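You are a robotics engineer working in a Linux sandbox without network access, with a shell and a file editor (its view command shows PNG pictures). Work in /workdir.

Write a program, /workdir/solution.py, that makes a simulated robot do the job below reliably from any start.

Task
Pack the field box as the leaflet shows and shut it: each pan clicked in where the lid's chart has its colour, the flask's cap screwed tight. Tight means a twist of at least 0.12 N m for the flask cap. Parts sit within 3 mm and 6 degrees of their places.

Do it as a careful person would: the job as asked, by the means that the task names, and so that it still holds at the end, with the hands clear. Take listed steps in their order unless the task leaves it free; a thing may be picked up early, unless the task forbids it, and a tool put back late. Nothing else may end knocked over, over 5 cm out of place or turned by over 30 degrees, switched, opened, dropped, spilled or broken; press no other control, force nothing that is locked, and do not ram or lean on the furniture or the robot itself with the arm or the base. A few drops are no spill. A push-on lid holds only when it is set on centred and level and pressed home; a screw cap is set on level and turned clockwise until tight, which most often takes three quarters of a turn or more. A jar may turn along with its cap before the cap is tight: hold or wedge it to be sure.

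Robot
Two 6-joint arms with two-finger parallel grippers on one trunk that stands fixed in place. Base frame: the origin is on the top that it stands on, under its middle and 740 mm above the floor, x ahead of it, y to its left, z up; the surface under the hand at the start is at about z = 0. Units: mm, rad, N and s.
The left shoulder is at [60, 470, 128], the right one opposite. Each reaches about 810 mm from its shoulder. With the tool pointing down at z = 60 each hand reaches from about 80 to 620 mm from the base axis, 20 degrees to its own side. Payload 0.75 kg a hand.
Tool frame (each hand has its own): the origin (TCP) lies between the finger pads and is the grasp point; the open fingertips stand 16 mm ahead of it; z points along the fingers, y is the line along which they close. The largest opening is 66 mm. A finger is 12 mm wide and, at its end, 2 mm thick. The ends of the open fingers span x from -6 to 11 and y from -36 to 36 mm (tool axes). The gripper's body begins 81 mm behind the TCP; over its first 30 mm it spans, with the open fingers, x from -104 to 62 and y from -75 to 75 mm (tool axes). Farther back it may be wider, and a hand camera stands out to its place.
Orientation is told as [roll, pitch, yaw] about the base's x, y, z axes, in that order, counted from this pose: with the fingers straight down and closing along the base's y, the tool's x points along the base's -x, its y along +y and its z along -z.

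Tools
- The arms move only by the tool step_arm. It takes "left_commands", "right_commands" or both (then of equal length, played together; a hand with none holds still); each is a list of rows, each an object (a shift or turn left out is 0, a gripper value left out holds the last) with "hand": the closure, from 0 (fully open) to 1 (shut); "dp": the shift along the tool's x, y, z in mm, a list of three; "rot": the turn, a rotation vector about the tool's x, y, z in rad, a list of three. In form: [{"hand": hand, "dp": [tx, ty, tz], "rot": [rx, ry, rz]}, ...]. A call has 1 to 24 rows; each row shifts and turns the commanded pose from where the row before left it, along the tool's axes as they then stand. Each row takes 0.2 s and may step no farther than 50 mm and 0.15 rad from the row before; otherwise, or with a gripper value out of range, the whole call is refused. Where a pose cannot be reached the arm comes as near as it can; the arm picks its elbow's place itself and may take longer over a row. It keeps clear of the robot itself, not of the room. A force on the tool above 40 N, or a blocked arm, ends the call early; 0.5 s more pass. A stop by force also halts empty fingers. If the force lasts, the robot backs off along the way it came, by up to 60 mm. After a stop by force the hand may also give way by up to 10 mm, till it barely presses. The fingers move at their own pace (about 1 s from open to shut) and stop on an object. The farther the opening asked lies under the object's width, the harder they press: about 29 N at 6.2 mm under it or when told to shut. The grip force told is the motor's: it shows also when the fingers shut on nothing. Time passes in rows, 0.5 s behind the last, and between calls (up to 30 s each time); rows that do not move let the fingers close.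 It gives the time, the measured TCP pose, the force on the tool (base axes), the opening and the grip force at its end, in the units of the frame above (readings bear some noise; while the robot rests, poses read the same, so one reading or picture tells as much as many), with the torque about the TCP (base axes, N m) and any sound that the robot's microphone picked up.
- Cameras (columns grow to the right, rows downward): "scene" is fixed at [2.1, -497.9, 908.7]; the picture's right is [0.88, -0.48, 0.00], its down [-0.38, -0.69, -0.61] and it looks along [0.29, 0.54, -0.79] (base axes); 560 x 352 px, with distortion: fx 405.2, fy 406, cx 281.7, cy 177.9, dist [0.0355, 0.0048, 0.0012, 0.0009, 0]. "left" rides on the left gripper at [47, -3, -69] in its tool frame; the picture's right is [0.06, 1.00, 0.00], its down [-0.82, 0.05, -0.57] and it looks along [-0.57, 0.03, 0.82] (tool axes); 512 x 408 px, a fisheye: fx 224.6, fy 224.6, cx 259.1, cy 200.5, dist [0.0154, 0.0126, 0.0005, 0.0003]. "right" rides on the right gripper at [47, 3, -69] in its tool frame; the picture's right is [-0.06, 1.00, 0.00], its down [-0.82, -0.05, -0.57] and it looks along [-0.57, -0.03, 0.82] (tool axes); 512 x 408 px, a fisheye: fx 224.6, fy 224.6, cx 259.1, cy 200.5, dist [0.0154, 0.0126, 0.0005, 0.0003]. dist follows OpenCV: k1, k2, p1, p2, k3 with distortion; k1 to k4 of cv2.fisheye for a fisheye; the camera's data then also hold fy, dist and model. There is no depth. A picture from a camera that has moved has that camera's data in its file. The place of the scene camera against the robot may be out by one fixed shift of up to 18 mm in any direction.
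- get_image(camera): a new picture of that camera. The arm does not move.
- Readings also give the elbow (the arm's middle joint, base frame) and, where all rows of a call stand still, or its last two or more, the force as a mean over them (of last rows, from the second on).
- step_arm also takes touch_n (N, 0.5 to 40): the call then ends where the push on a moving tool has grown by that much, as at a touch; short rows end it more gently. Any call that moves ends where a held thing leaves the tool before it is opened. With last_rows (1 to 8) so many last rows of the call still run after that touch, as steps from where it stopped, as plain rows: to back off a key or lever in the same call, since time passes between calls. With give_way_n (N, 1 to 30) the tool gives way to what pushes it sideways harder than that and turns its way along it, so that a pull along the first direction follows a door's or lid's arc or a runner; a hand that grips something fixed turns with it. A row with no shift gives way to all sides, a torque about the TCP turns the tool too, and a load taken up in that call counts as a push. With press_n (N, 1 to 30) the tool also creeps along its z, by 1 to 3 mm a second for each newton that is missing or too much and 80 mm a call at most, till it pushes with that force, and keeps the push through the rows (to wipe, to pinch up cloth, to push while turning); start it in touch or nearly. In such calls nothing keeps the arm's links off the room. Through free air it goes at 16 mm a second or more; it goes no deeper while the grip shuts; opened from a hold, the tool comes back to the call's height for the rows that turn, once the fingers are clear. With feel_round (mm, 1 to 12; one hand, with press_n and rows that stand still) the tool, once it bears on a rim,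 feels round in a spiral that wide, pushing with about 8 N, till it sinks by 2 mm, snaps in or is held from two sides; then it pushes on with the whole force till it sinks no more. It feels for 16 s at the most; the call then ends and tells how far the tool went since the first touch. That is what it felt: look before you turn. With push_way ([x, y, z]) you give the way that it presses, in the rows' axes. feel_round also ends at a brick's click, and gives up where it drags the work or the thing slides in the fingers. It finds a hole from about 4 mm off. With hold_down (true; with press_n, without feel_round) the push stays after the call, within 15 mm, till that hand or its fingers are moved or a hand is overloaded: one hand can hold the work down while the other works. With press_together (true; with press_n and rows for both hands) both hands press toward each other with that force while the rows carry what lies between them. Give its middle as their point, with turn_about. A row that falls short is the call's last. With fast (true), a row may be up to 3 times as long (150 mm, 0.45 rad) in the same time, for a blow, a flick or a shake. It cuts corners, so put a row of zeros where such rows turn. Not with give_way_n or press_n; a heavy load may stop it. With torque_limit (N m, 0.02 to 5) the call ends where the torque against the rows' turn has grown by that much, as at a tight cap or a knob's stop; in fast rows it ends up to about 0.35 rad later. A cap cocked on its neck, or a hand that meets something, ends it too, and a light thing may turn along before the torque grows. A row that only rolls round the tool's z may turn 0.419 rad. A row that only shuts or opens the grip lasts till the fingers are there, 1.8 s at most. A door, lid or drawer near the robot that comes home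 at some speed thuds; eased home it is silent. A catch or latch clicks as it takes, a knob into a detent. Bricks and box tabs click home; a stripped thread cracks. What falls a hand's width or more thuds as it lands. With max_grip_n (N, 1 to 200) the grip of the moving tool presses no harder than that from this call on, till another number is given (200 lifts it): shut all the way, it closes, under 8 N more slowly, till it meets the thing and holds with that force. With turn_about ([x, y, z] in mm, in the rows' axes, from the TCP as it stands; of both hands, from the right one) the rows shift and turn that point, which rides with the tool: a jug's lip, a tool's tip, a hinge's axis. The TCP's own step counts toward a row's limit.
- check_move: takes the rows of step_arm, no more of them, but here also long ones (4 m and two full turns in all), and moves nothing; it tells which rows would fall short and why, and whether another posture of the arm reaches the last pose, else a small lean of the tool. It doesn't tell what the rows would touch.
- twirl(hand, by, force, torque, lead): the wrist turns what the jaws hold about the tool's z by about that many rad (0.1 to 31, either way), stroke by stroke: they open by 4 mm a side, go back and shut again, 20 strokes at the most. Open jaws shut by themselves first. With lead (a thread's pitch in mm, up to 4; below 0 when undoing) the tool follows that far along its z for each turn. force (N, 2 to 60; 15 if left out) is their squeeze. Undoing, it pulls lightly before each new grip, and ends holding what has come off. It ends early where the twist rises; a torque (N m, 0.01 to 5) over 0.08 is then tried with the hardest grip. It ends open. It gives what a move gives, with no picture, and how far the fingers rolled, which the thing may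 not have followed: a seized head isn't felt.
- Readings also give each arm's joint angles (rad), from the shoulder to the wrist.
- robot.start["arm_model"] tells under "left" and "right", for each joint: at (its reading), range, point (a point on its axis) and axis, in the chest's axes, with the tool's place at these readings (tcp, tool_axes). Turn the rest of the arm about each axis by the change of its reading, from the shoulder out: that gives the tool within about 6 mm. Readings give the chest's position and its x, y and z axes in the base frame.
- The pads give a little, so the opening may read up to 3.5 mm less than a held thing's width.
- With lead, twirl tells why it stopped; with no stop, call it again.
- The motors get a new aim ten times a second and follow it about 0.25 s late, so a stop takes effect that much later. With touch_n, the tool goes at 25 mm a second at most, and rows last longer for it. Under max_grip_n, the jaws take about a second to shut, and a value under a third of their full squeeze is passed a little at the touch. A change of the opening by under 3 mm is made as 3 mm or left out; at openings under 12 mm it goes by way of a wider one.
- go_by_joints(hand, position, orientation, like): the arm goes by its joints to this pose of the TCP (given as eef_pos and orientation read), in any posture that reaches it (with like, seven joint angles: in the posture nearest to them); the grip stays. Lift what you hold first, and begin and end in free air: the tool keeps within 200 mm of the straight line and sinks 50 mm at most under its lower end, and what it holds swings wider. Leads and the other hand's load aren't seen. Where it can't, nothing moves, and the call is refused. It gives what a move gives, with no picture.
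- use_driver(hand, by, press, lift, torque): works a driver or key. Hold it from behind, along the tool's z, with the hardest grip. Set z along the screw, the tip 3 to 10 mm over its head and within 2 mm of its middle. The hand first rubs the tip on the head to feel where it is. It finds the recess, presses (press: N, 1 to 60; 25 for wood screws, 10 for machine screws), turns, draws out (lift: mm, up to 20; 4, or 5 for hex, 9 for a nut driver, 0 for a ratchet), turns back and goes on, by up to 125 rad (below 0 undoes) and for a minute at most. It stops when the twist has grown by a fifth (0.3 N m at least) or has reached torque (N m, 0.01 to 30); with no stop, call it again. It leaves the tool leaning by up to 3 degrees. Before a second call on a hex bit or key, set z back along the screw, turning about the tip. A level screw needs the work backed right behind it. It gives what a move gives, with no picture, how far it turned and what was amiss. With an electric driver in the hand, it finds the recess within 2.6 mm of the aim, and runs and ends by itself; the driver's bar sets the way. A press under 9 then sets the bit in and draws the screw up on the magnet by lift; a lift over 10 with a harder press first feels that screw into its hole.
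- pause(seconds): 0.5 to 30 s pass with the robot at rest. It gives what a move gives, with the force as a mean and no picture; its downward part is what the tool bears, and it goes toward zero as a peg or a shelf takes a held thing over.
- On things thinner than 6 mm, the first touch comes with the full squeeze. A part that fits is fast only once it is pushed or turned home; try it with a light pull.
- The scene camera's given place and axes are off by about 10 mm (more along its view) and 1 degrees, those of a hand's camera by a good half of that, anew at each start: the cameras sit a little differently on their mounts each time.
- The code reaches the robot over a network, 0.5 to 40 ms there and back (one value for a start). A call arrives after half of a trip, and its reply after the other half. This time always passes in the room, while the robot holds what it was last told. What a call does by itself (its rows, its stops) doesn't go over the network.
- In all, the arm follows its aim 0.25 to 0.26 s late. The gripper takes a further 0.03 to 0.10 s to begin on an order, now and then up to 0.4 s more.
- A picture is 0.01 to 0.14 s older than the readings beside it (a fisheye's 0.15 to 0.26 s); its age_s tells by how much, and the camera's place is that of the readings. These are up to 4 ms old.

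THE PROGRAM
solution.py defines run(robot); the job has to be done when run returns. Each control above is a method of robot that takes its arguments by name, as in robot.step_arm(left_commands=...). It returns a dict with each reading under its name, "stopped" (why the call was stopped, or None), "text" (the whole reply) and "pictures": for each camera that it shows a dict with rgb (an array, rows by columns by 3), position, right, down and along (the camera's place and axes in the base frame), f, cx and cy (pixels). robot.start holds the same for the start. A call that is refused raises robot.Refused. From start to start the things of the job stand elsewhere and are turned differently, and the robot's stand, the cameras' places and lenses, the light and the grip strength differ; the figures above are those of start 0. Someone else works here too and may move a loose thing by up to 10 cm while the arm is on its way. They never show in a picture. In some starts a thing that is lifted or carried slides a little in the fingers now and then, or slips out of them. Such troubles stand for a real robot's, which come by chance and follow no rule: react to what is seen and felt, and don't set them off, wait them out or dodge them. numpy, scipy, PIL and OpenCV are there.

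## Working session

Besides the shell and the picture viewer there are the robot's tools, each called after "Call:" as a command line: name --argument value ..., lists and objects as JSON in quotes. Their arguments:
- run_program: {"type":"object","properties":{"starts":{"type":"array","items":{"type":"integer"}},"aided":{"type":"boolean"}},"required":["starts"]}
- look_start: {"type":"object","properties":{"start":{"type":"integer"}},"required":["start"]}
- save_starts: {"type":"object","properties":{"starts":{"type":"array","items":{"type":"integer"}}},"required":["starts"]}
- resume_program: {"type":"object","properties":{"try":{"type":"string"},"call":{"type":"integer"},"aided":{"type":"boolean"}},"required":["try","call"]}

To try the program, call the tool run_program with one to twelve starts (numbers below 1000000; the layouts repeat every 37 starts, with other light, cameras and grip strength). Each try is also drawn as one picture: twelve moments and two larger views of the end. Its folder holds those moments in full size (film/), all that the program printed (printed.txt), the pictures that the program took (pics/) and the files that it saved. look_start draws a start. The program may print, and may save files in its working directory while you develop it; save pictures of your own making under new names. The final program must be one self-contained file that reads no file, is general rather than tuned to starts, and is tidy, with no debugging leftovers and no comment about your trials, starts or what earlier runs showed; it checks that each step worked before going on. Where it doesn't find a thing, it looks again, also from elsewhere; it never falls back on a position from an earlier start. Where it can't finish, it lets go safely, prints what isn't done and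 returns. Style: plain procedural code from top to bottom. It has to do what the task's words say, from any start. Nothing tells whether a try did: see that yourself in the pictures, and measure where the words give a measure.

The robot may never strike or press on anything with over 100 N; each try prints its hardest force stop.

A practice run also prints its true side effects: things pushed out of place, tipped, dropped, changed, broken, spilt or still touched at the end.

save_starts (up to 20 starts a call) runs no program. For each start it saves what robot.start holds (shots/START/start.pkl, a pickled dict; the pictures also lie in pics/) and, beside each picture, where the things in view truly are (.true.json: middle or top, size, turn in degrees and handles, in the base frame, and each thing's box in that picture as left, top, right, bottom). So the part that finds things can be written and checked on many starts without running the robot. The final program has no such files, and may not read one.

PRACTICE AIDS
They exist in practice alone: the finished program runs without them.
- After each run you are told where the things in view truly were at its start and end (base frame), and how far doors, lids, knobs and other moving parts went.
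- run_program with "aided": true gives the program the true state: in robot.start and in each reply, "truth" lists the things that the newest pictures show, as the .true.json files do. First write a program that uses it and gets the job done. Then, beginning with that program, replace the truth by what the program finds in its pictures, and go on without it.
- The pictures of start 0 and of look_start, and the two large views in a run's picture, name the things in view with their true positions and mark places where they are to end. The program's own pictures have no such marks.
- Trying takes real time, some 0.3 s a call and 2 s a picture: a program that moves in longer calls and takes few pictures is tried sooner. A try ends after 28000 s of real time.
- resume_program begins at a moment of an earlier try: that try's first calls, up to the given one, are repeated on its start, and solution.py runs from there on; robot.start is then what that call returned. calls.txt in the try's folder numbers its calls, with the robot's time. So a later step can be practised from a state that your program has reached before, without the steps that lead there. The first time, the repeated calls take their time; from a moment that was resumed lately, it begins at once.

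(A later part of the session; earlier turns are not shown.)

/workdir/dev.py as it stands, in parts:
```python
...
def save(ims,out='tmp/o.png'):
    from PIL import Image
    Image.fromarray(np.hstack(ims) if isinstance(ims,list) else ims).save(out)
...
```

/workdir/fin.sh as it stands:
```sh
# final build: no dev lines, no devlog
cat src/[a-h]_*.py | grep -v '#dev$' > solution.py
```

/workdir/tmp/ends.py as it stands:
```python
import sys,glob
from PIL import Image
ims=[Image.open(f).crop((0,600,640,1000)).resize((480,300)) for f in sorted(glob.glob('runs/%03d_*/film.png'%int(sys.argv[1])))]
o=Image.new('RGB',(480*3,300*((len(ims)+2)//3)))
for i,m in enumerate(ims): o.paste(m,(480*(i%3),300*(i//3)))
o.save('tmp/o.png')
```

View /workdir/tmp/o1.png

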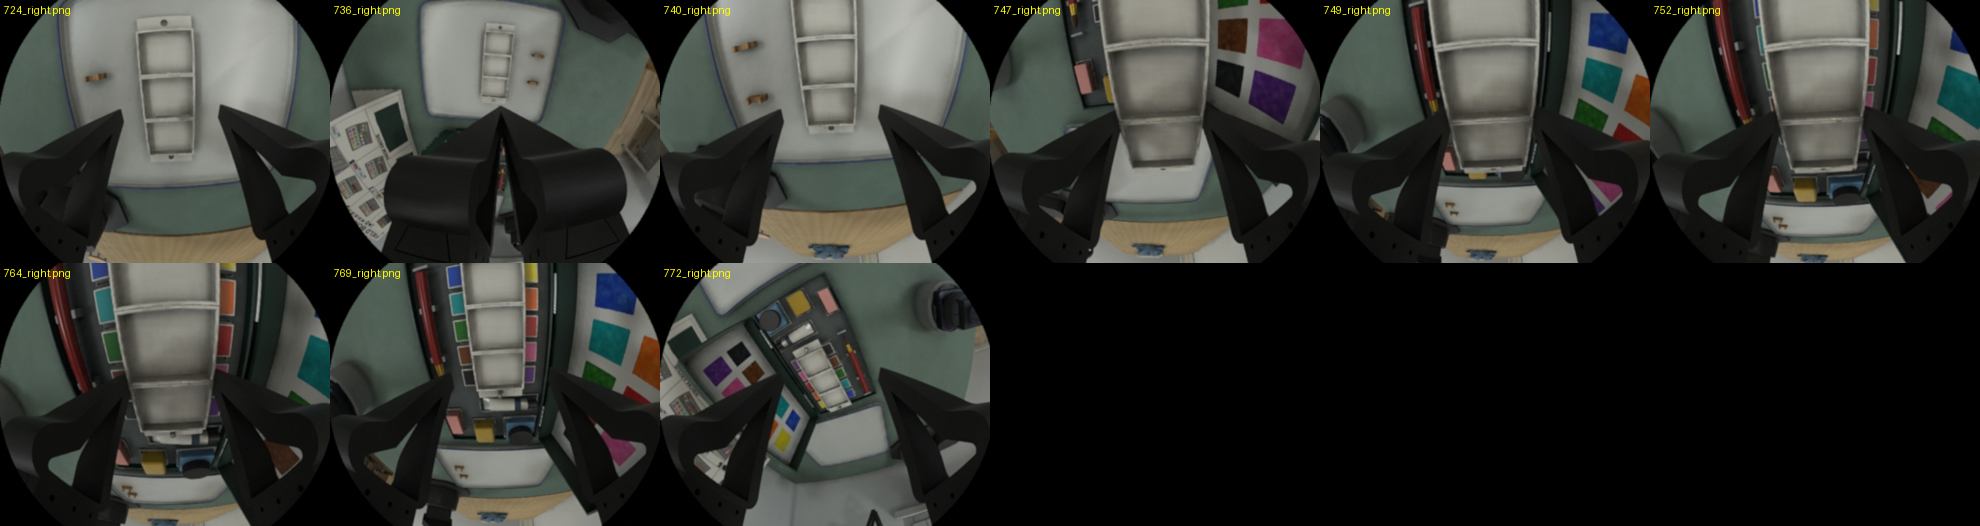

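View /workdir/tmp/o2.png

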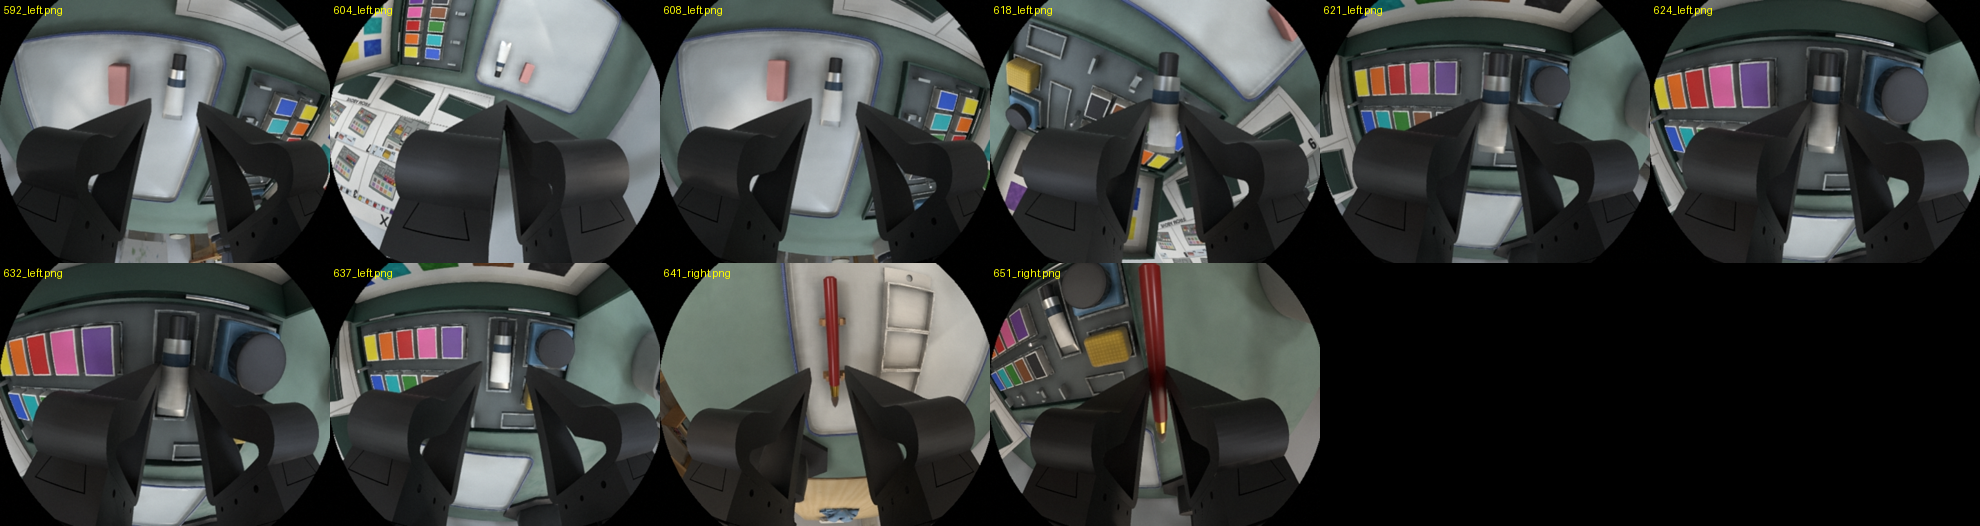

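Call:
run_program --starts '[61,44,62,66,67]'

```text
start 61: the program ran to its end; ended at 1178 s after 843 calls; force stops 0; side effects: none; picture: runs/050_start61/film.png
truly, at the start (base frame, mm): field box middle [265.0, 17.0, 16.0], turned -91.0 degrees; white gouache tube middle [384.0, 227.0, 12.0], turned -87.0 degrees; water flask middle [359.0, -195.0, 18.0], turned -86.0 degrees; pocket sponge middle [370.0, -345.0, 15.0], turned -81.0 degrees; pink eraser middle [384.0, 282.0, 12.0], turned 0.0 degrees; pocket brush middle [194.0, -282.0, 18.0], turned -86.0 degrees; mixing insert middle [270.0, -277.0, 10.0], turned -86.0 degrees; lemon pan middle [216.0, 226.0, 11.0], turned -98.0 degrees; tangerine pan middle [300.0, 282.0, 11.0], turned -86.0 degrees; vermilion pan middle [237.0, 288.0, 11.0], turned 140.0 degrees; opera pan middle [384.0, 338.0, 11.0], turned -96.0 degrees; mauve pan middle [300.0, 394.0, 11.0], turned -84.0 degrees; azure pan middle [300.0, 226.0, 11.0], turned -89.0 degrees; lagoon pan middle [216.0, 394.0, 11.0], turned -94.0 degrees; leaf green pan middle [300.0, 338.0, 11.0], turned -82.0 degrees; earth brown pan middle [384.0, 394.0, 11.0], turned -87.0 degrees
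truly, at the end (base frame, mm): field box middle [267.0, 16.0, 16.0], turned -91.0 degrees; white gouache tube middle [292.0, -39.0, 13.0], turned -91.0 degrees; water flask middle [307.0, -88.0, 19.0], turned -92.0 degrees; pocket sponge middle [254.0, -87.0, 16.0], turned -92.0 degrees; pink eraser middle [212.0, -67.0, 13.0], turned -91.0 degrees; pocket brush middle [216.0, 63.0, 15.0], turned -91.0 degrees; mixing insert middle [282.0, 62.0, 24.0], turned -91.0 degrees; lemon pan middle [308.0, 116.0, 12.0], turned -91.0 degrees; tangerine pan middle [308.0, 89.0, 12.0], turned -90.0 degrees; vermilion pan middle [308.0, 62.0, 12.0], turned 89.0 degrees; opera pan middle [307.0, 35.0, 12.0], turned -91.0 degrees; mauve pan middle [307.0, 8.0, 12.0], turned -91.0 degrees; azure pan middle [258.0, 117.0, 12.0], turned -91.0 degrees; lagoon pan middle [258.0, 90.0, 12.0], turned -91.0 degrees; leaf green pan middle [258.0, 63.0, 12.0], turned -91.0 degrees; earth brown pan middle [257.0, 36.0, 12.0], turned -91.0 degrees
lagoon pan: the lagoon pan did not click in
black pan: the black pan is not where it was
The box is packed and shut.

start 44: the program ran to its end; ended at 1005 s after 749 calls; force stops 0; side effects: none; picture: runs/050_start44/film.png
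truly, at the start (base frame, mm): field box middle [228.0, 52.0, 16.0], turned 169.0 degrees; white gouache tube middle [384.0, 227.0, 12.0], turned -87.0 degrees; water flask middle [377.0, -156.0, 18.0], turned -99.0 degrees; pocket sponge middle [354.0, -305.0, 15.0], turned -94.0 degrees; pink eraser middle [384.0, 282.0, 12.0], turned 0.0 degrees; pocket brush middle [197.0, -204.0, 18.0], turned -99.0 degrees; mixing insert middle [271.0, -216.0, 10.0], turned -99.0 degrees; lemon pan middle [136.0, 227.0, 7.0], turned -25.0 degrees; tangerine pan middle [300.0, 282.0, 11.0], turned -86.0 degrees; vermilion pan middle [216.0, 293.0, 11.0], turned 138.0 degrees; opera pan middle [384.0, 338.0, 11.0], turned -96.0 degrees; mauve pan middle [300.0, 394.0, 11.0], turned -84.0 degrees; azure pan middle [300.0, 226.0, 11.0], turned -89.0 degrees; lagoon pan middle [216.0, 394.0, 11.0], turned -94.0 degrees; leaf green pan middle [300.0, 338.0, 11.0], turned -82.0 degrees; earth brown pan middle [384.0, 394.0, 11.0], turned -87.0 degrees
truly, at the end (base frame, mm): field box middle [228.0, 56.0, 16.0], turned 170.0 degrees; white gouache tube middle [169.0, 39.0, 13.0], turned 170.0 degrees; water flask middle [119.0, 33.0, 19.0], turned -11.0 degrees; pocket sponge middle [129.0, 87.0, 16.0], turned -9.0 degrees; pink eraser middle [154.0, 123.0, 13.0], turned -10.0 degrees; pocket brush middle [280.0, 100.0, 15.0], turned 170.0 degrees; mixing insert middle [271.0, 33.0, 24.0], turned -10.0 degrees; lemon pan middle [320.0, 0.0, 12.0], turned -10.0 degrees; tangerine pan middle [293.0, 4.0, 12.0], turned 170.0 degrees; vermilion pan middle [267.0, 9.0, 12.0], turned 170.0 degrees; opera pan middle [240.0, 14.0, 12.0], turned 170.0 degrees; mauve pan middle [214.0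, 18.0, 12.0], turned 170.0 degrees; azure pan middle [328.0, 49.0, 12.0], turned -10.0 degrees; lagoon pan middle [302.0, 54.0, 12.0], turned 171.0 degrees; leaf green pan middle [275.0, 58.0, 12.0], turned 170.0 degrees; earth brown pan middle [249.0, 63.0, 12.0], turned 170.0 degrees
The box is packed and shut.

start 62: the program ran to its end; ended at 1079 s after 740 calls; force stops 0; side effects: none; picture: runs/050_start62/film.png
truly, at the start (base frame, mm): field box middle [293.0, 95.0, 16.0], turned 5.0 degrees; white gouache tube middle [434.0, 278.0, 12.0], turned -85.0 degrees; water flask middle [425.0, -145.0, 18.0], turned -90.0 degrees; pocket sponge middle [425.0, -295.0, 15.0], turned -85.0 degrees; pink eraser middle [432.0, 333.0, 12.0], turned 2.0 degrees; pocket brush middle [255.0, -220.0, 18.0], turned -90.0 degrees; mixing insert middle [330.0, -220.0, 10.0], turned -90.0 degrees; lemon pan middle [287.0, 267.0, 11.0], turned -129.0 degrees; tangerine pan middle [348.0, 330.0, 11.0], turned -84.0 degrees; vermilion pan middle [273.0, 397.0, 11.0], turned 61.0 degrees; opera pan middle [430.0, 389.0, 11.0], turned -94.0 degrees; mauve pan middle [344.0, 442.0, 11.0], turned -82.0 degrees; azure pan middle [350.0, 274.0, 11.0], turned -87.0 degrees; lagoon pan middle [260.0, 438.0, 11.0], turned -92.0 degrees; leaf green pan middle [346.0, 386.0, 11.0], turned -80.0 degrees; earth brown pan middle [428.0, 445.0, 11.0], turned -85.0 degrees
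truly, at the end (base frame, mm): field box middle [298.0, 94.0, 16.0], turned 6.0 degrees; white gouache tube middle [351.0, 128.0, 13.0], turned 6.0 degrees; water flask middle [397.0, 147.0, 19.0], turned -85.0 degrees; pocket sponge middle [402.0, 93.0, 16.0], turned -174.0 degrees; pink eraser middle [389.0, 49.0, 13.0], turned 7.0 degrees; pocket brush middle [258.0, 38.0, 15.0], turned 6.0 degrees; mixing insert middle [251.0, 105.0, 24.0], turned 6.0 degrees; lemon pan middle [194.0, 123.0, 12.0], turned -174.0 degrees; tangerine pan middle [221.0, 126.0, 12.0], turned -174.0 degrees; vermilion pan middle [248.0, 129.0, 12.0], turned 6.0 degrees; opera pan middle [275.0, 132.0, 12.0], turned -174.0 degrees; mauve pan middle [302.0, 135.0, 12.0], turned -174.0 degrees; azure pan middle [200.0, 74.0, 12.0], turned -174.0 degrees; lagoon pan middle [226.0, 77.0, 12.0], turned -174.0 degrees; leaf green pan middle [253.0, 80.0, 12.0], turned -174.0 degrees; earth brown pan middle [280.0, 82.0, 12.0], turned -174.0 degrees
truly, parts that move: field box lid turns from 0 (shut) to 108 (open) degrees: 108 at the start, 108 to 108 on the way, 108 at the end
The box is packed and shut.

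start 66: the program ran to its end; ended at 1136 s after 815 calls; force stops 0; side effects: none; picture: runs/050_start66/film.png
truly, at the start (base frame, mm): field box middle [304.0, 100.0, 16.0], turned 166.0 degrees; white gouache tube middle [428.0, 269.0, 12.0], turned -86.0 degrees; water flask middle [388.0, -137.0, 18.0], turned -100.0 degrees; pocket sponge middle [363.0, -285.0, 15.0], turned -95.0 degrees; pink eraser middle [427.0, 325.0, 12.0], turned 1.0 degrees; pocket brush middle [208.0, -182.0, 18.0], turned -100.0 degrees; mixing insert middle [282.0, -195.0, 10.0], turned -100.0 degrees; lemon pan middle [260.0, 266.0, 11.0], turned -97.0 degrees; tangerine pan middle [343.0, 323.0, 11.0], turned -85.0 degrees; vermilion pan middle [233.0, 357.0, 11.0], turned -123.0 degrees; opera pan middle [426.0, 381.0, 11.0], turned -95.0 degrees; mauve pan middle [341.0, 435.0, 11.0], turned -83.0 degrees; azure pan middle [344.0, 267.0, 11.0], turned -88.0 degrees; lagoon pan middle [257.0, 434.0, 11.0], turned -93.0 degrees; leaf green pan middle [342.0, 379.0, 11.0], turned -81.0 degrees; earth brown pan middle [425.0, 437.0, 11.0], turned -86.0 degrees
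truly, at the end (base frame, mm): field box middle [308.0, 98.0, 16.0], turned 167.0 degrees; white gouache tube middle [247.0, 85.0, 13.0], turned 166.0 degrees; water flask middle [197.0, 82.0, 19.0], turned 75.0 degrees; pocket sponge middle [210.0, 134.0, 16.0], turned -13.0 degrees; pink eraser middle [238.0, 172.0, 13.0], turned -13.0 degrees; pocket brush middle [364.0, 138.0, 15.0], turned 167.0 degrees; mixing insert middle [350.0, 73.0, 24.0], turned 166.0 degrees; lemon pan middle [396.0, 36.0, 12.0], turned 167.0 degrees; tangerine pan middle [370.0, 43.0, 12.0], turned 166.0 degrees; vermilion pan middle [343.0, 49.0, 12.0], turned 167.0 degrees; opera pan middle [317.0, 55.0, 12.0], turned 166.0 degrees; mauve pan middle [291.0, 61.0, 12.0], turned 166.0 degrees; lagoon pan middle [381.0, 91.0, 12.0], turned 166.0 degrees; leaf green pan middle [355.0, 97.0, 12.0], turned 167.0 degrees; earth brown pan middle [329.0, 104.0, 12.0], turned 167.0 degrees; lamp black pan middle [303.0, 110.0, 12.0], turned 166.0 degrees
insert: the insert does not go into its place
The box is packed and shut.

start 67: the program ran to its end; ended at 1025 s after 691 calls; force stops 0; side effects: none; picture: runs/050_start67/film.png
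truly, at the start (base frame, mm): field box middle [266.0, 30.0, 16.0], turned 18.0 degrees; water flask middle [396.0, -150.0, 18.0], turned -87.0 degrees; pocket sponge middle [405.0, -300.0, 15.0], turned -82.0 degrees; pink eraser middle [442.0, 327.0, 12.0], turned 1.0 degrees; pocket brush middle [230.0, -235.0, 18.0], turned -87.0 degrees; mixing insert middle [306.0, -231.0, 10.0], turned -87.0 degrees; lemon pan middle [267.0, 278.0, 11.0], turned -176.0 degrees; tangerine pan middle [358.0, 325.0, 11.0], turned -85.0 degrees; vermilion pan middle [192.0, 394.0, 7.0], turned -113.0 degrees; opera pan middle [441.0, 383.0, 11.0], turned -95.0 degrees; mauve pan middle [356.0, 437.0, 11.0], turned -83.0 degrees; azure pan middle [359.0, 269.0, 11.0], turned -88.0 degrees; lagoon pan middle [272.0, 436.0, 11.0], turned -93.0 degrees; leaf green pan middle [357.0, 381.0, 11.0], turned -81.0 degrees; earth brown pan middle [440.0, 439.0, 11.0], turned -86.0 degrees; lamp black pan middle [256.0, 360.0, 11.0], turned 13.0 degrees
truly, at the end (base frame, mm): field box middle [267.0, 31.0, 16.0], turned 19.0 degrees; white gouache tube middle [312.0, 76.0, 13.0], turned 19.0 degrees; water flask middle [352.0, 105.0, 19.0], turned -72.0 degrees; pocket sponge middle [369.0, 53.0, 16.0], turned 19.0 degrees; pink eraser middle [365.0, 9.0, 13.0], turned -161.0 degrees; pocket brush middle [242.0, -33.0, 16.0], turned 19.0 degrees; mixing insert middle [219.0, 30.0, 24.0], turned 20.0 degrees; lemon pan middle [160.0, 36.0, 12.0], turned 19.0 degrees; tangerine pan middle [185.0, 45.0, 12.0], turned -161.0 degrees; vermilion pan middle [211.0, 54.0, 12.0], turned -161.0 degrees; opera pan middle [236.0, 63.0, 12.0], turned -161.0 degrees; mauve pan middle [262.0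, 72.0, 12.0], turned -161.0 degrees; azure pan middle [176.0, -11.0, 12.0], turned -161.0 degrees; lagoon pan middle [202.0, -2.0, 12.0], turned -161.0 degrees; leaf green pan middle [227.0, 7.0, 12.0], turned -160.0 degrees; earth brown pan middle [253.0, 16.0, 12.0], turned -161.0 degrees
The box is packed and shut.
```

View /workdir/runs/050_start62/film.png

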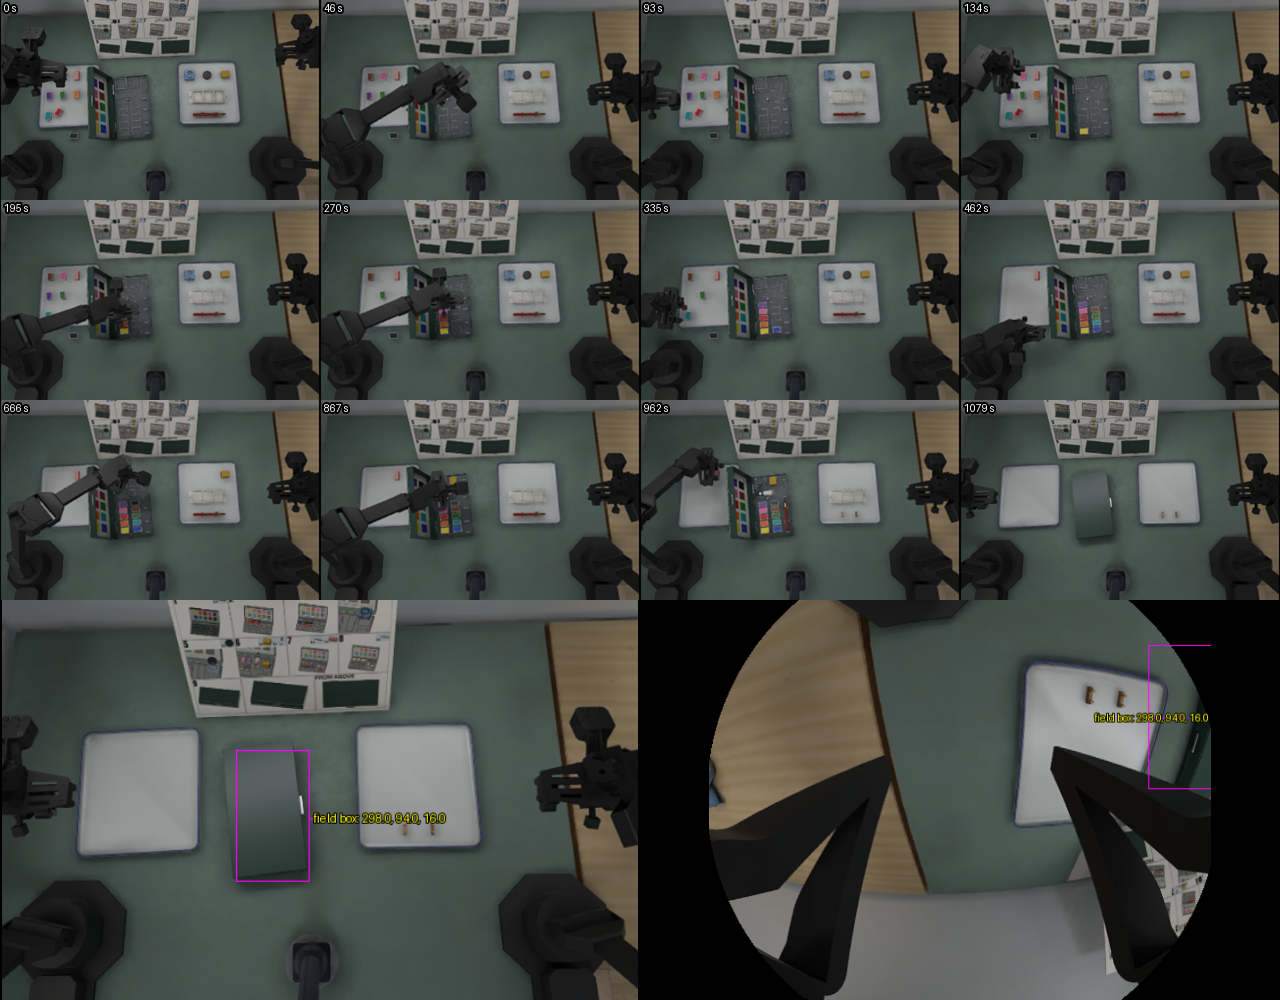

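```bash
cd /workdir && tail -25 runs/050_start62/calls.txt; ls runs/050_start62/pics | tail -6; python3 tmp/ends.py 50; grep -n "def snapped" -A12 solution.py; grep -n "def press_home" -A32 solution.py;  grep -n "def lower" -A32 solution.py; grep -n "sounds" solution.py
```

```text
716 1034.1 s step_arm
717 1035.0 s step_arm
718 1035.0 s get_image
719 1036.3 s step_arm
720 1041.7 s step_arm
721 1045.0 s step_arm
722 1048.0 s step_arm
723 1048.0 s get_image
724 1049.8 s step_arm
725 1049.8 s get_image
726 1052.0 s step_arm
727 1056.4 s step_arm
728 1057.5 s step_arm
729 1062.9 s step_arm
730 1064.8 s step_arm
731 1066.0 s step_arm
732 1067.1 s step_arm
733 1068.2 s step_arm
734 1069.4 s step_arm
735 1070.5 s step_arm
736 1071.6 s step_arm
737 1072.8 s step_arm
738 1073.7 s step_arm
739 1075.0 s step_arm
740 1078.8 s step_arm
770_right.json
770_right.png
775_left.json
775_left.png
777_left.json
777_left.png
1769:def snapped(since):
1770-    """Whether something has snapped in since so many sounds were heard, and has not popped out again."""
1771-    sounds = [sound for sound in W["sounds"][since:] if any(word in sound for word in ("snap", "click", "pop"))]
1772-    return bool(sounds) and sounds[-1].rfind("pop") < max(sounds[-1].rfind("snap"), sounds[-1].rfind("click"))
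1773-
1774-
1775-def press_home(hand, point, most):
1776-    """Pushes down harder and harder, until something snaps in or gives way. Returns whether it snapped."""
1777-    since, start, stance = len(W["sounds"]), tips(hand), joints(hand)
1778-    for _ in range(10):
1779-        lack = most - force_on(hand)[2]
1780-        if lack < 1 or miss_of(tips(hand), start, point)[2] < -3.5:
1781-            break
1775:def press_home(hand, point, most):
1776-    """Pushes down harder and harder, until something snaps in or gives way. Returns whether it snapped."""
1777-    since, start, stance = len(W["sounds"]), tips(hand), joints(hand)
1778-    for _ in range(10):
1779-        lack = most - force_on(hand)[2]
1780-        if lack < 1 or miss_of(tips(hand), start, point)[2] < -3.5:
1781-            break
1782-        stopped = bear(hand, np.clip(lack, 4, 10), point, stance)
1783-        if stopped or snapped(since):
1784-            break
1785-    relax(hand)
1786-    return snapped(since)
1787-
1788-
1789-def set_down(hand, seat):
1790-    """Lowers the held part into its seat; a pan is pressed as hard as the grip holds it."""
1791-    name, since = W[hand]["held"][0], len(W["sounds"])
1792-    entry, tolerances = PARTS[name]["entry"], PARTS[name].get("tolerances", [2.2])
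1793-    for shift in ((0, 0), (0, 0), (0.8, 0.6), (-0.8, -0.6), (0.8, -0.6), (-0.8, 0.6), (0, 0)):
1794-        goal, point = aim_at(hand, seat @ flat(*shift, 0))
1795-        height = max(1, PARTS[name].get("clear", CLEAR_OF_RIBS) - seat[2, 3] - inv(W[hand]["held"][1])[2, 3])
1796-        settle(hand, raised(goal, entry + 2), 0.7, point, dip=entry / 2 + 2)
1797-        lower(hand, raised(goal, height), point)
1798-        if name not in PANS:
1799-            relax(hand)
1800-        elif snapped(since) or press_home(hand, point, 27):
1801-            return
1802-        for tolerance in tolerances:
1803-            goal, point = aim_at(hand, seat)
1804-            miss = miss_of(tips(hand), goal, point)
1805-            if miss[2] - height > max(1.5, entry / 2 - 1):
1806-                break
1807-            if norm(miss[:2]) < tolerance and abs(miss[5]) < (0.02 * tolerance if name == "tube" else 0.07):
1389:def lower(hand, goal, point=(0, 0, 0), limit=5.0):
1390-    """Goes down to a pose until the hand is there or rests on something. Returns how far above it ends."""
1391-    learnt, idle = {key: W[hand][key] for key in ("sag", "play")}, force_on(hand)[2]
1392-    for _ in range(12):
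1393-        height = miss_of(tips(hand), goal, point)[2]
1394-        if height < 0.3 or force_on(hand)[2] - idle > limit:
1395-            break
1396-        stopped = nudge(hand, raised(goal, max(-0.7, height - 5)), point, rest=2)
1397-        if stopped:
1398-            break
1399-    W[hand].update(learnt)
1400-    return miss_of(tips(hand), goal, point)[2]
1401-
1402-
1403-def relax(hand):
1404-    """Takes the push off the hand where it stands."""
1405-    middle, play = holding(hand, joints(hand)), 0.6 * W[hand]["play"]
1406-    command(hand, [np.clip(aimed_joints(hand), middle - play, middle + play)])
1407-
1408-
1409-def carried_points(hand):
1410-    points, held = hand_points(opening_of(hand)), W[hand]["held"]
1411-    if held:
1412-        points = np.vstack([points, apply(held[1], part_points(held[0]))])
1413-    return points
1414-
1415-
1416-def back_off(hand, rise, solids):
1417-    """Goes straight up, and then to where there is room."""
1418-    above, points = raised(tips(hand), rise), carried_points(hand)
1419-    gate = way_out(hand, above, points, solids, clearances(hand, [joints(hand)], points, solids)[0] - 1)[1]
1420-    move_to(hand, above, rest=int(gate is None), learn=0)
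1421-    if gate is not None:
1268:    """Plays rows on one hand, notes the sounds, and returns why the call stopped early, if it did."""
1274:    W["sounds"] += [line for line in told if line.startswith("heard")]
1770:    """Whether something has snapped in since so many sounds were heard, and has not popped out again."""
1771:    sounds = [sound for sound in W["sounds"][since:] if any(word in sound for word in ("snap", "click", "pop"))]
1772:    return bool(sounds) and sounds[-1].rfind("pop") < max(sounds[-1].rfind("snap"), sounds[-1].rfind("click"))
1777:    since, start, stance = len(W["sounds"]), tips(hand), joints(hand)
1791:    name, since = W[hand]["held"][0], len(W["sounds"])
1854:    name, since = W[hand]["held"][0], len(W["sounds"])
2011:    since = len(W["sounds"])
2077:             boxed={}, loose={}, hints={}, wrong={}, fallen=set(), failed={}, sounds=[],
```

View /workdir/tmp/o.png

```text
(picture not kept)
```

```bash
cd /workdir; grep -rl "parts that move" runs --include=*.txt | head; cmp solution.py runs/050_start62/solution.py && echo same; python3 -c "
from PIL import Image
im=Image.open('runs/050_start62/film/11_1079s.png') if __import__('os').path.exists('runs/050_start62/film/11_1079s.png') else None
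print(im.size); im.resize((im.width*2,im.height*2),Image.LANCZOS).save('tmp/o1.png')"; ls runs/050_start62/film
```

```text
same
(640, 400)
00_0s.png
01_46s.png
02_93s.png
03_134s.png
04_195s.png
05_270s.png
06_335s.png
07_462s.png
08_666s.png
09_867s.png
10_962s.png
11_1079s.png
```

View /workdir/tmp/o1.png

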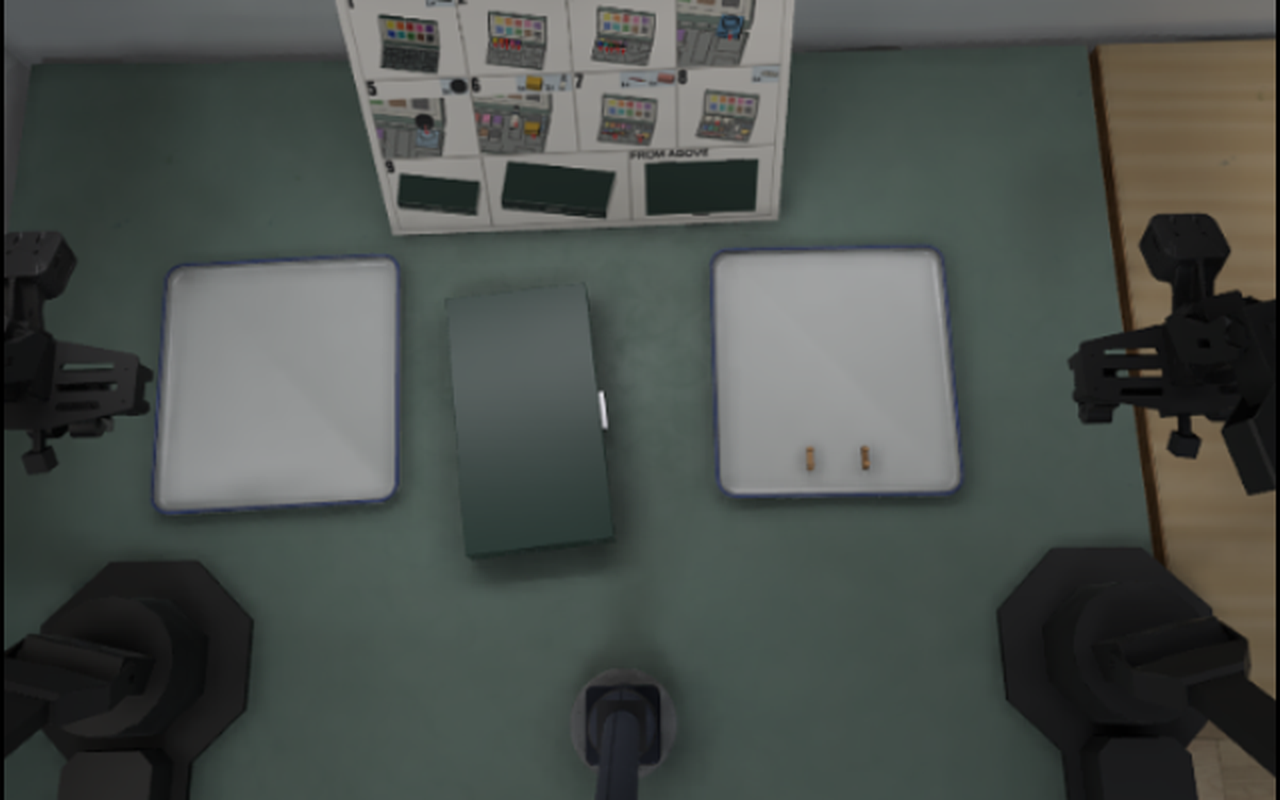

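```bash
cd /workdir && cp solution.py final_050.py && cat > solution.py <<'E'
def run(robot):
    for camera in ("scene", "left", "right"):
        reply = robot.get_image(camera=camera)
        for thing in reply.get("truth", []):
            print(camera, {k: v for k, v in thing.items() if k != "box"} if isinstance(thing, dict) else thing)
E
```

```text
(no output)
```

Call:
resume_program --try "050_start62" --call 740 --aided true

```text
start 62: the program ran to its end; ended at 1079 s after 3 calls; force stops 0; side effects: none; picture: runs/051_start62/film.png
truly, at the start (base frame, mm): field box middle [293.0, 95.0, 16.0], turned 5.0 degrees; white gouache tube middle [434.0, 278.0, 12.0], turned -85.0 degrees; water flask middle [425.0, -145.0, 18.0], turned -90.0 degrees; pocket sponge middle [425.0, -295.0, 15.0], turned -85.0 degrees; pink eraser middle [432.0, 333.0, 12.0], turned 2.0 degrees; pocket brush middle [255.0, -220.0, 18.0], turned -90.0 degrees; mixing insert middle [330.0, -220.0, 10.0], turned -90.0 degrees; lemon pan middle [287.0, 267.0, 11.0], turned -129.0 degrees; tangerine pan middle [348.0, 330.0, 11.0], turned -84.0 degrees; vermilion pan middle [273.0, 397.0, 11.0], turned 61.0 degrees; opera pan middle [430.0, 389.0, 11.0], turned -94.0 degrees; mauve pan middle [344.0, 442.0, 11.0], turned -82.0 degrees; azure pan middle [350.0, 274.0, 11.0], turned -87.0 degrees; lagoon pan middle [260.0, 438.0, 11.0], turned -92.0 degrees; leaf green pan middle [346.0, 386.0, 11.0], turned -80.0 degrees; earth brown pan middle [428.0, 445.0, 11.0], turned -85.0 degrees
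truly, at the end (base frame, mm): field box middle [298.0, 94.0, 16.0], turned 6.0 degrees; paint pan tray middle [347.0, 358.0, 7.0], turned -88.0 degrees; sketching part tray middle [350.0, -220.0, 9.0], turned -90.0 degrees; field box lid middle [298.0, 94.0, 37.0], turned to -0.0 degrees (shut 0.0, open 108.0)
truly, parts that move: field box lid turns from 0 (shut) to 108 (open) degrees: -0 at the start, -0 to -0 on the way, -0 at the end
13.0], 'yaw': -174.0, 'tilt': 0, 'foot_top_z': [5.0, 18.0]}
scene {'name': 'lagoon pan', 'centre': [226.0, 77.0, 12.0], 'size': [22.0, 32.0, 13.0], 'yaw': -174.0, 'tilt': 0, 'foot_top_z': [5.0, 18.0]}
scene {'name': 'leaf green pan', 'centre': [253.0, 80.0, 12.0], 'size': [22.0, 32.0, 13.0], 'yaw': -174.0, 'tilt': 0, 'foot_top_z': [5.0, 18.0]}
scene {'name': 'earth brown pan', 'centre': [280.0, 82.0, 12.0], 'size': [22.0, 32.0, 13.0], 'yaw': -174.0, 'tilt': 0, 'foot_top_z': [5.0, 18.0]}
left {'name': 'field box', 'centre': [298.0, 94.0, 16.0], 'size': [266.0, 146.0, 31.0], 'yaw': 6.0, 'tilt': 0, 'foot_top_z': [0.0, 31.0]}
left {'name': 'water flask', 'centre': [397.0, 147.0, 19.0], 'size': [42.0, 42.0, 27.0], 'yaw': -85.0, 'tilt': 0, 'foot_top_z': [5.0, 32.0]}
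left {'name': 'pocket sponge', 'centre': [402.0, 93.0, 16.0], 'size': [36.0, 28.0, 22.0], 'yaw': -174.0, 'tilt': 0, 'foot_top_z': [5.0, 27.0]}
left {'name': 'pocket brush', 'centre': [258.0, 38.0, 15.0], 'size': [135.0, 11.0, 11.0], 'yaw': 6.0, 'tilt': 12, 'foot_top_z': [9.0, 22.0]}
left {'name': 'mixing insert', 'centre': [251.0, 105.0, 24.0], 'size': [162.0, 52.0, 11.0], 'yaw': 6.0, 'tilt': 0, 'foot_top_z': [18.0, 29.0]}
left {'name': 'flask cap', 'centre': [397.0, 147.0, 29.0], 'size': [37.0, 36.0, 12.0], 'yaw': -71.0, 'tilt': 0, 'foot_top_z': [23.0, 35.0]}
left {'name': 'paint pan tray', 'centre': [347.0, 358.0, 7.0], 'size': [250.0, 270.0, 14.0], 'yaw': -88.0, 'tilt': 0, 'foot_top_z': [0.0, 14.0]}
left {'name': 'sketching part tray', 'centre': [350.0, -220.0, 9.0], 'size': [250.0, 270.0, 18.0], 'yaw': -90.0, 'tilt': 0, 'foot_top_z': [0.0, 18.0]}
left {'name': 'field box lid', 'centre': [298.0, 94.0, 37.0], 'handles': [[306.0, 19.0, 22.0]], 'moves': 'turns', 'axis': [-0.99, -0.11, 0.0], 'pivot': [290.0, 169.0, 14.0], 'now': -0.0, 'shut_open': [0.0, 108.0]}
right {'name': 'field box', 'centre': [298.0, 94.0, 16.0], 'size': [266.0, 146.0, 31.0], 'yaw': 6.0, 'tilt': 0, 'foot_top_z': [0.0, 31.0]}
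right {'name': 'paint pan tray', 'centre': [347.0, 358.0, 7.0], 'size': [250.0, 270.0, 14.0], 'yaw': -88.0, 'tilt': 0, 'foot_top_z': [0.0, 14.0]}
right {'name': 'sketching part tray', 'centre': [350.0, -220.0, 9.0], 'size': [250.0, 270.0, 18.0], 'yaw': -90.0, 'tilt': 0, 'foot_top_z': [0.0, 18.0]}
right {'name': 'field box lid', 'centre': [298.0, 94.0, 37.0], 'handles': [[306.0, 19.0, 22.0]], 'moves': 'turns', 'axis': [-0.99, -0.11, 0.0], 'pivot': [290.0, 169.0, 14.0], 'now': -0.0, 'shut_open': [0.0, 108.0]}
```

```bash
cd /workdir && sh fin.sh && cmp solution.py final_050.py && echo restored
```

```text
restored
```

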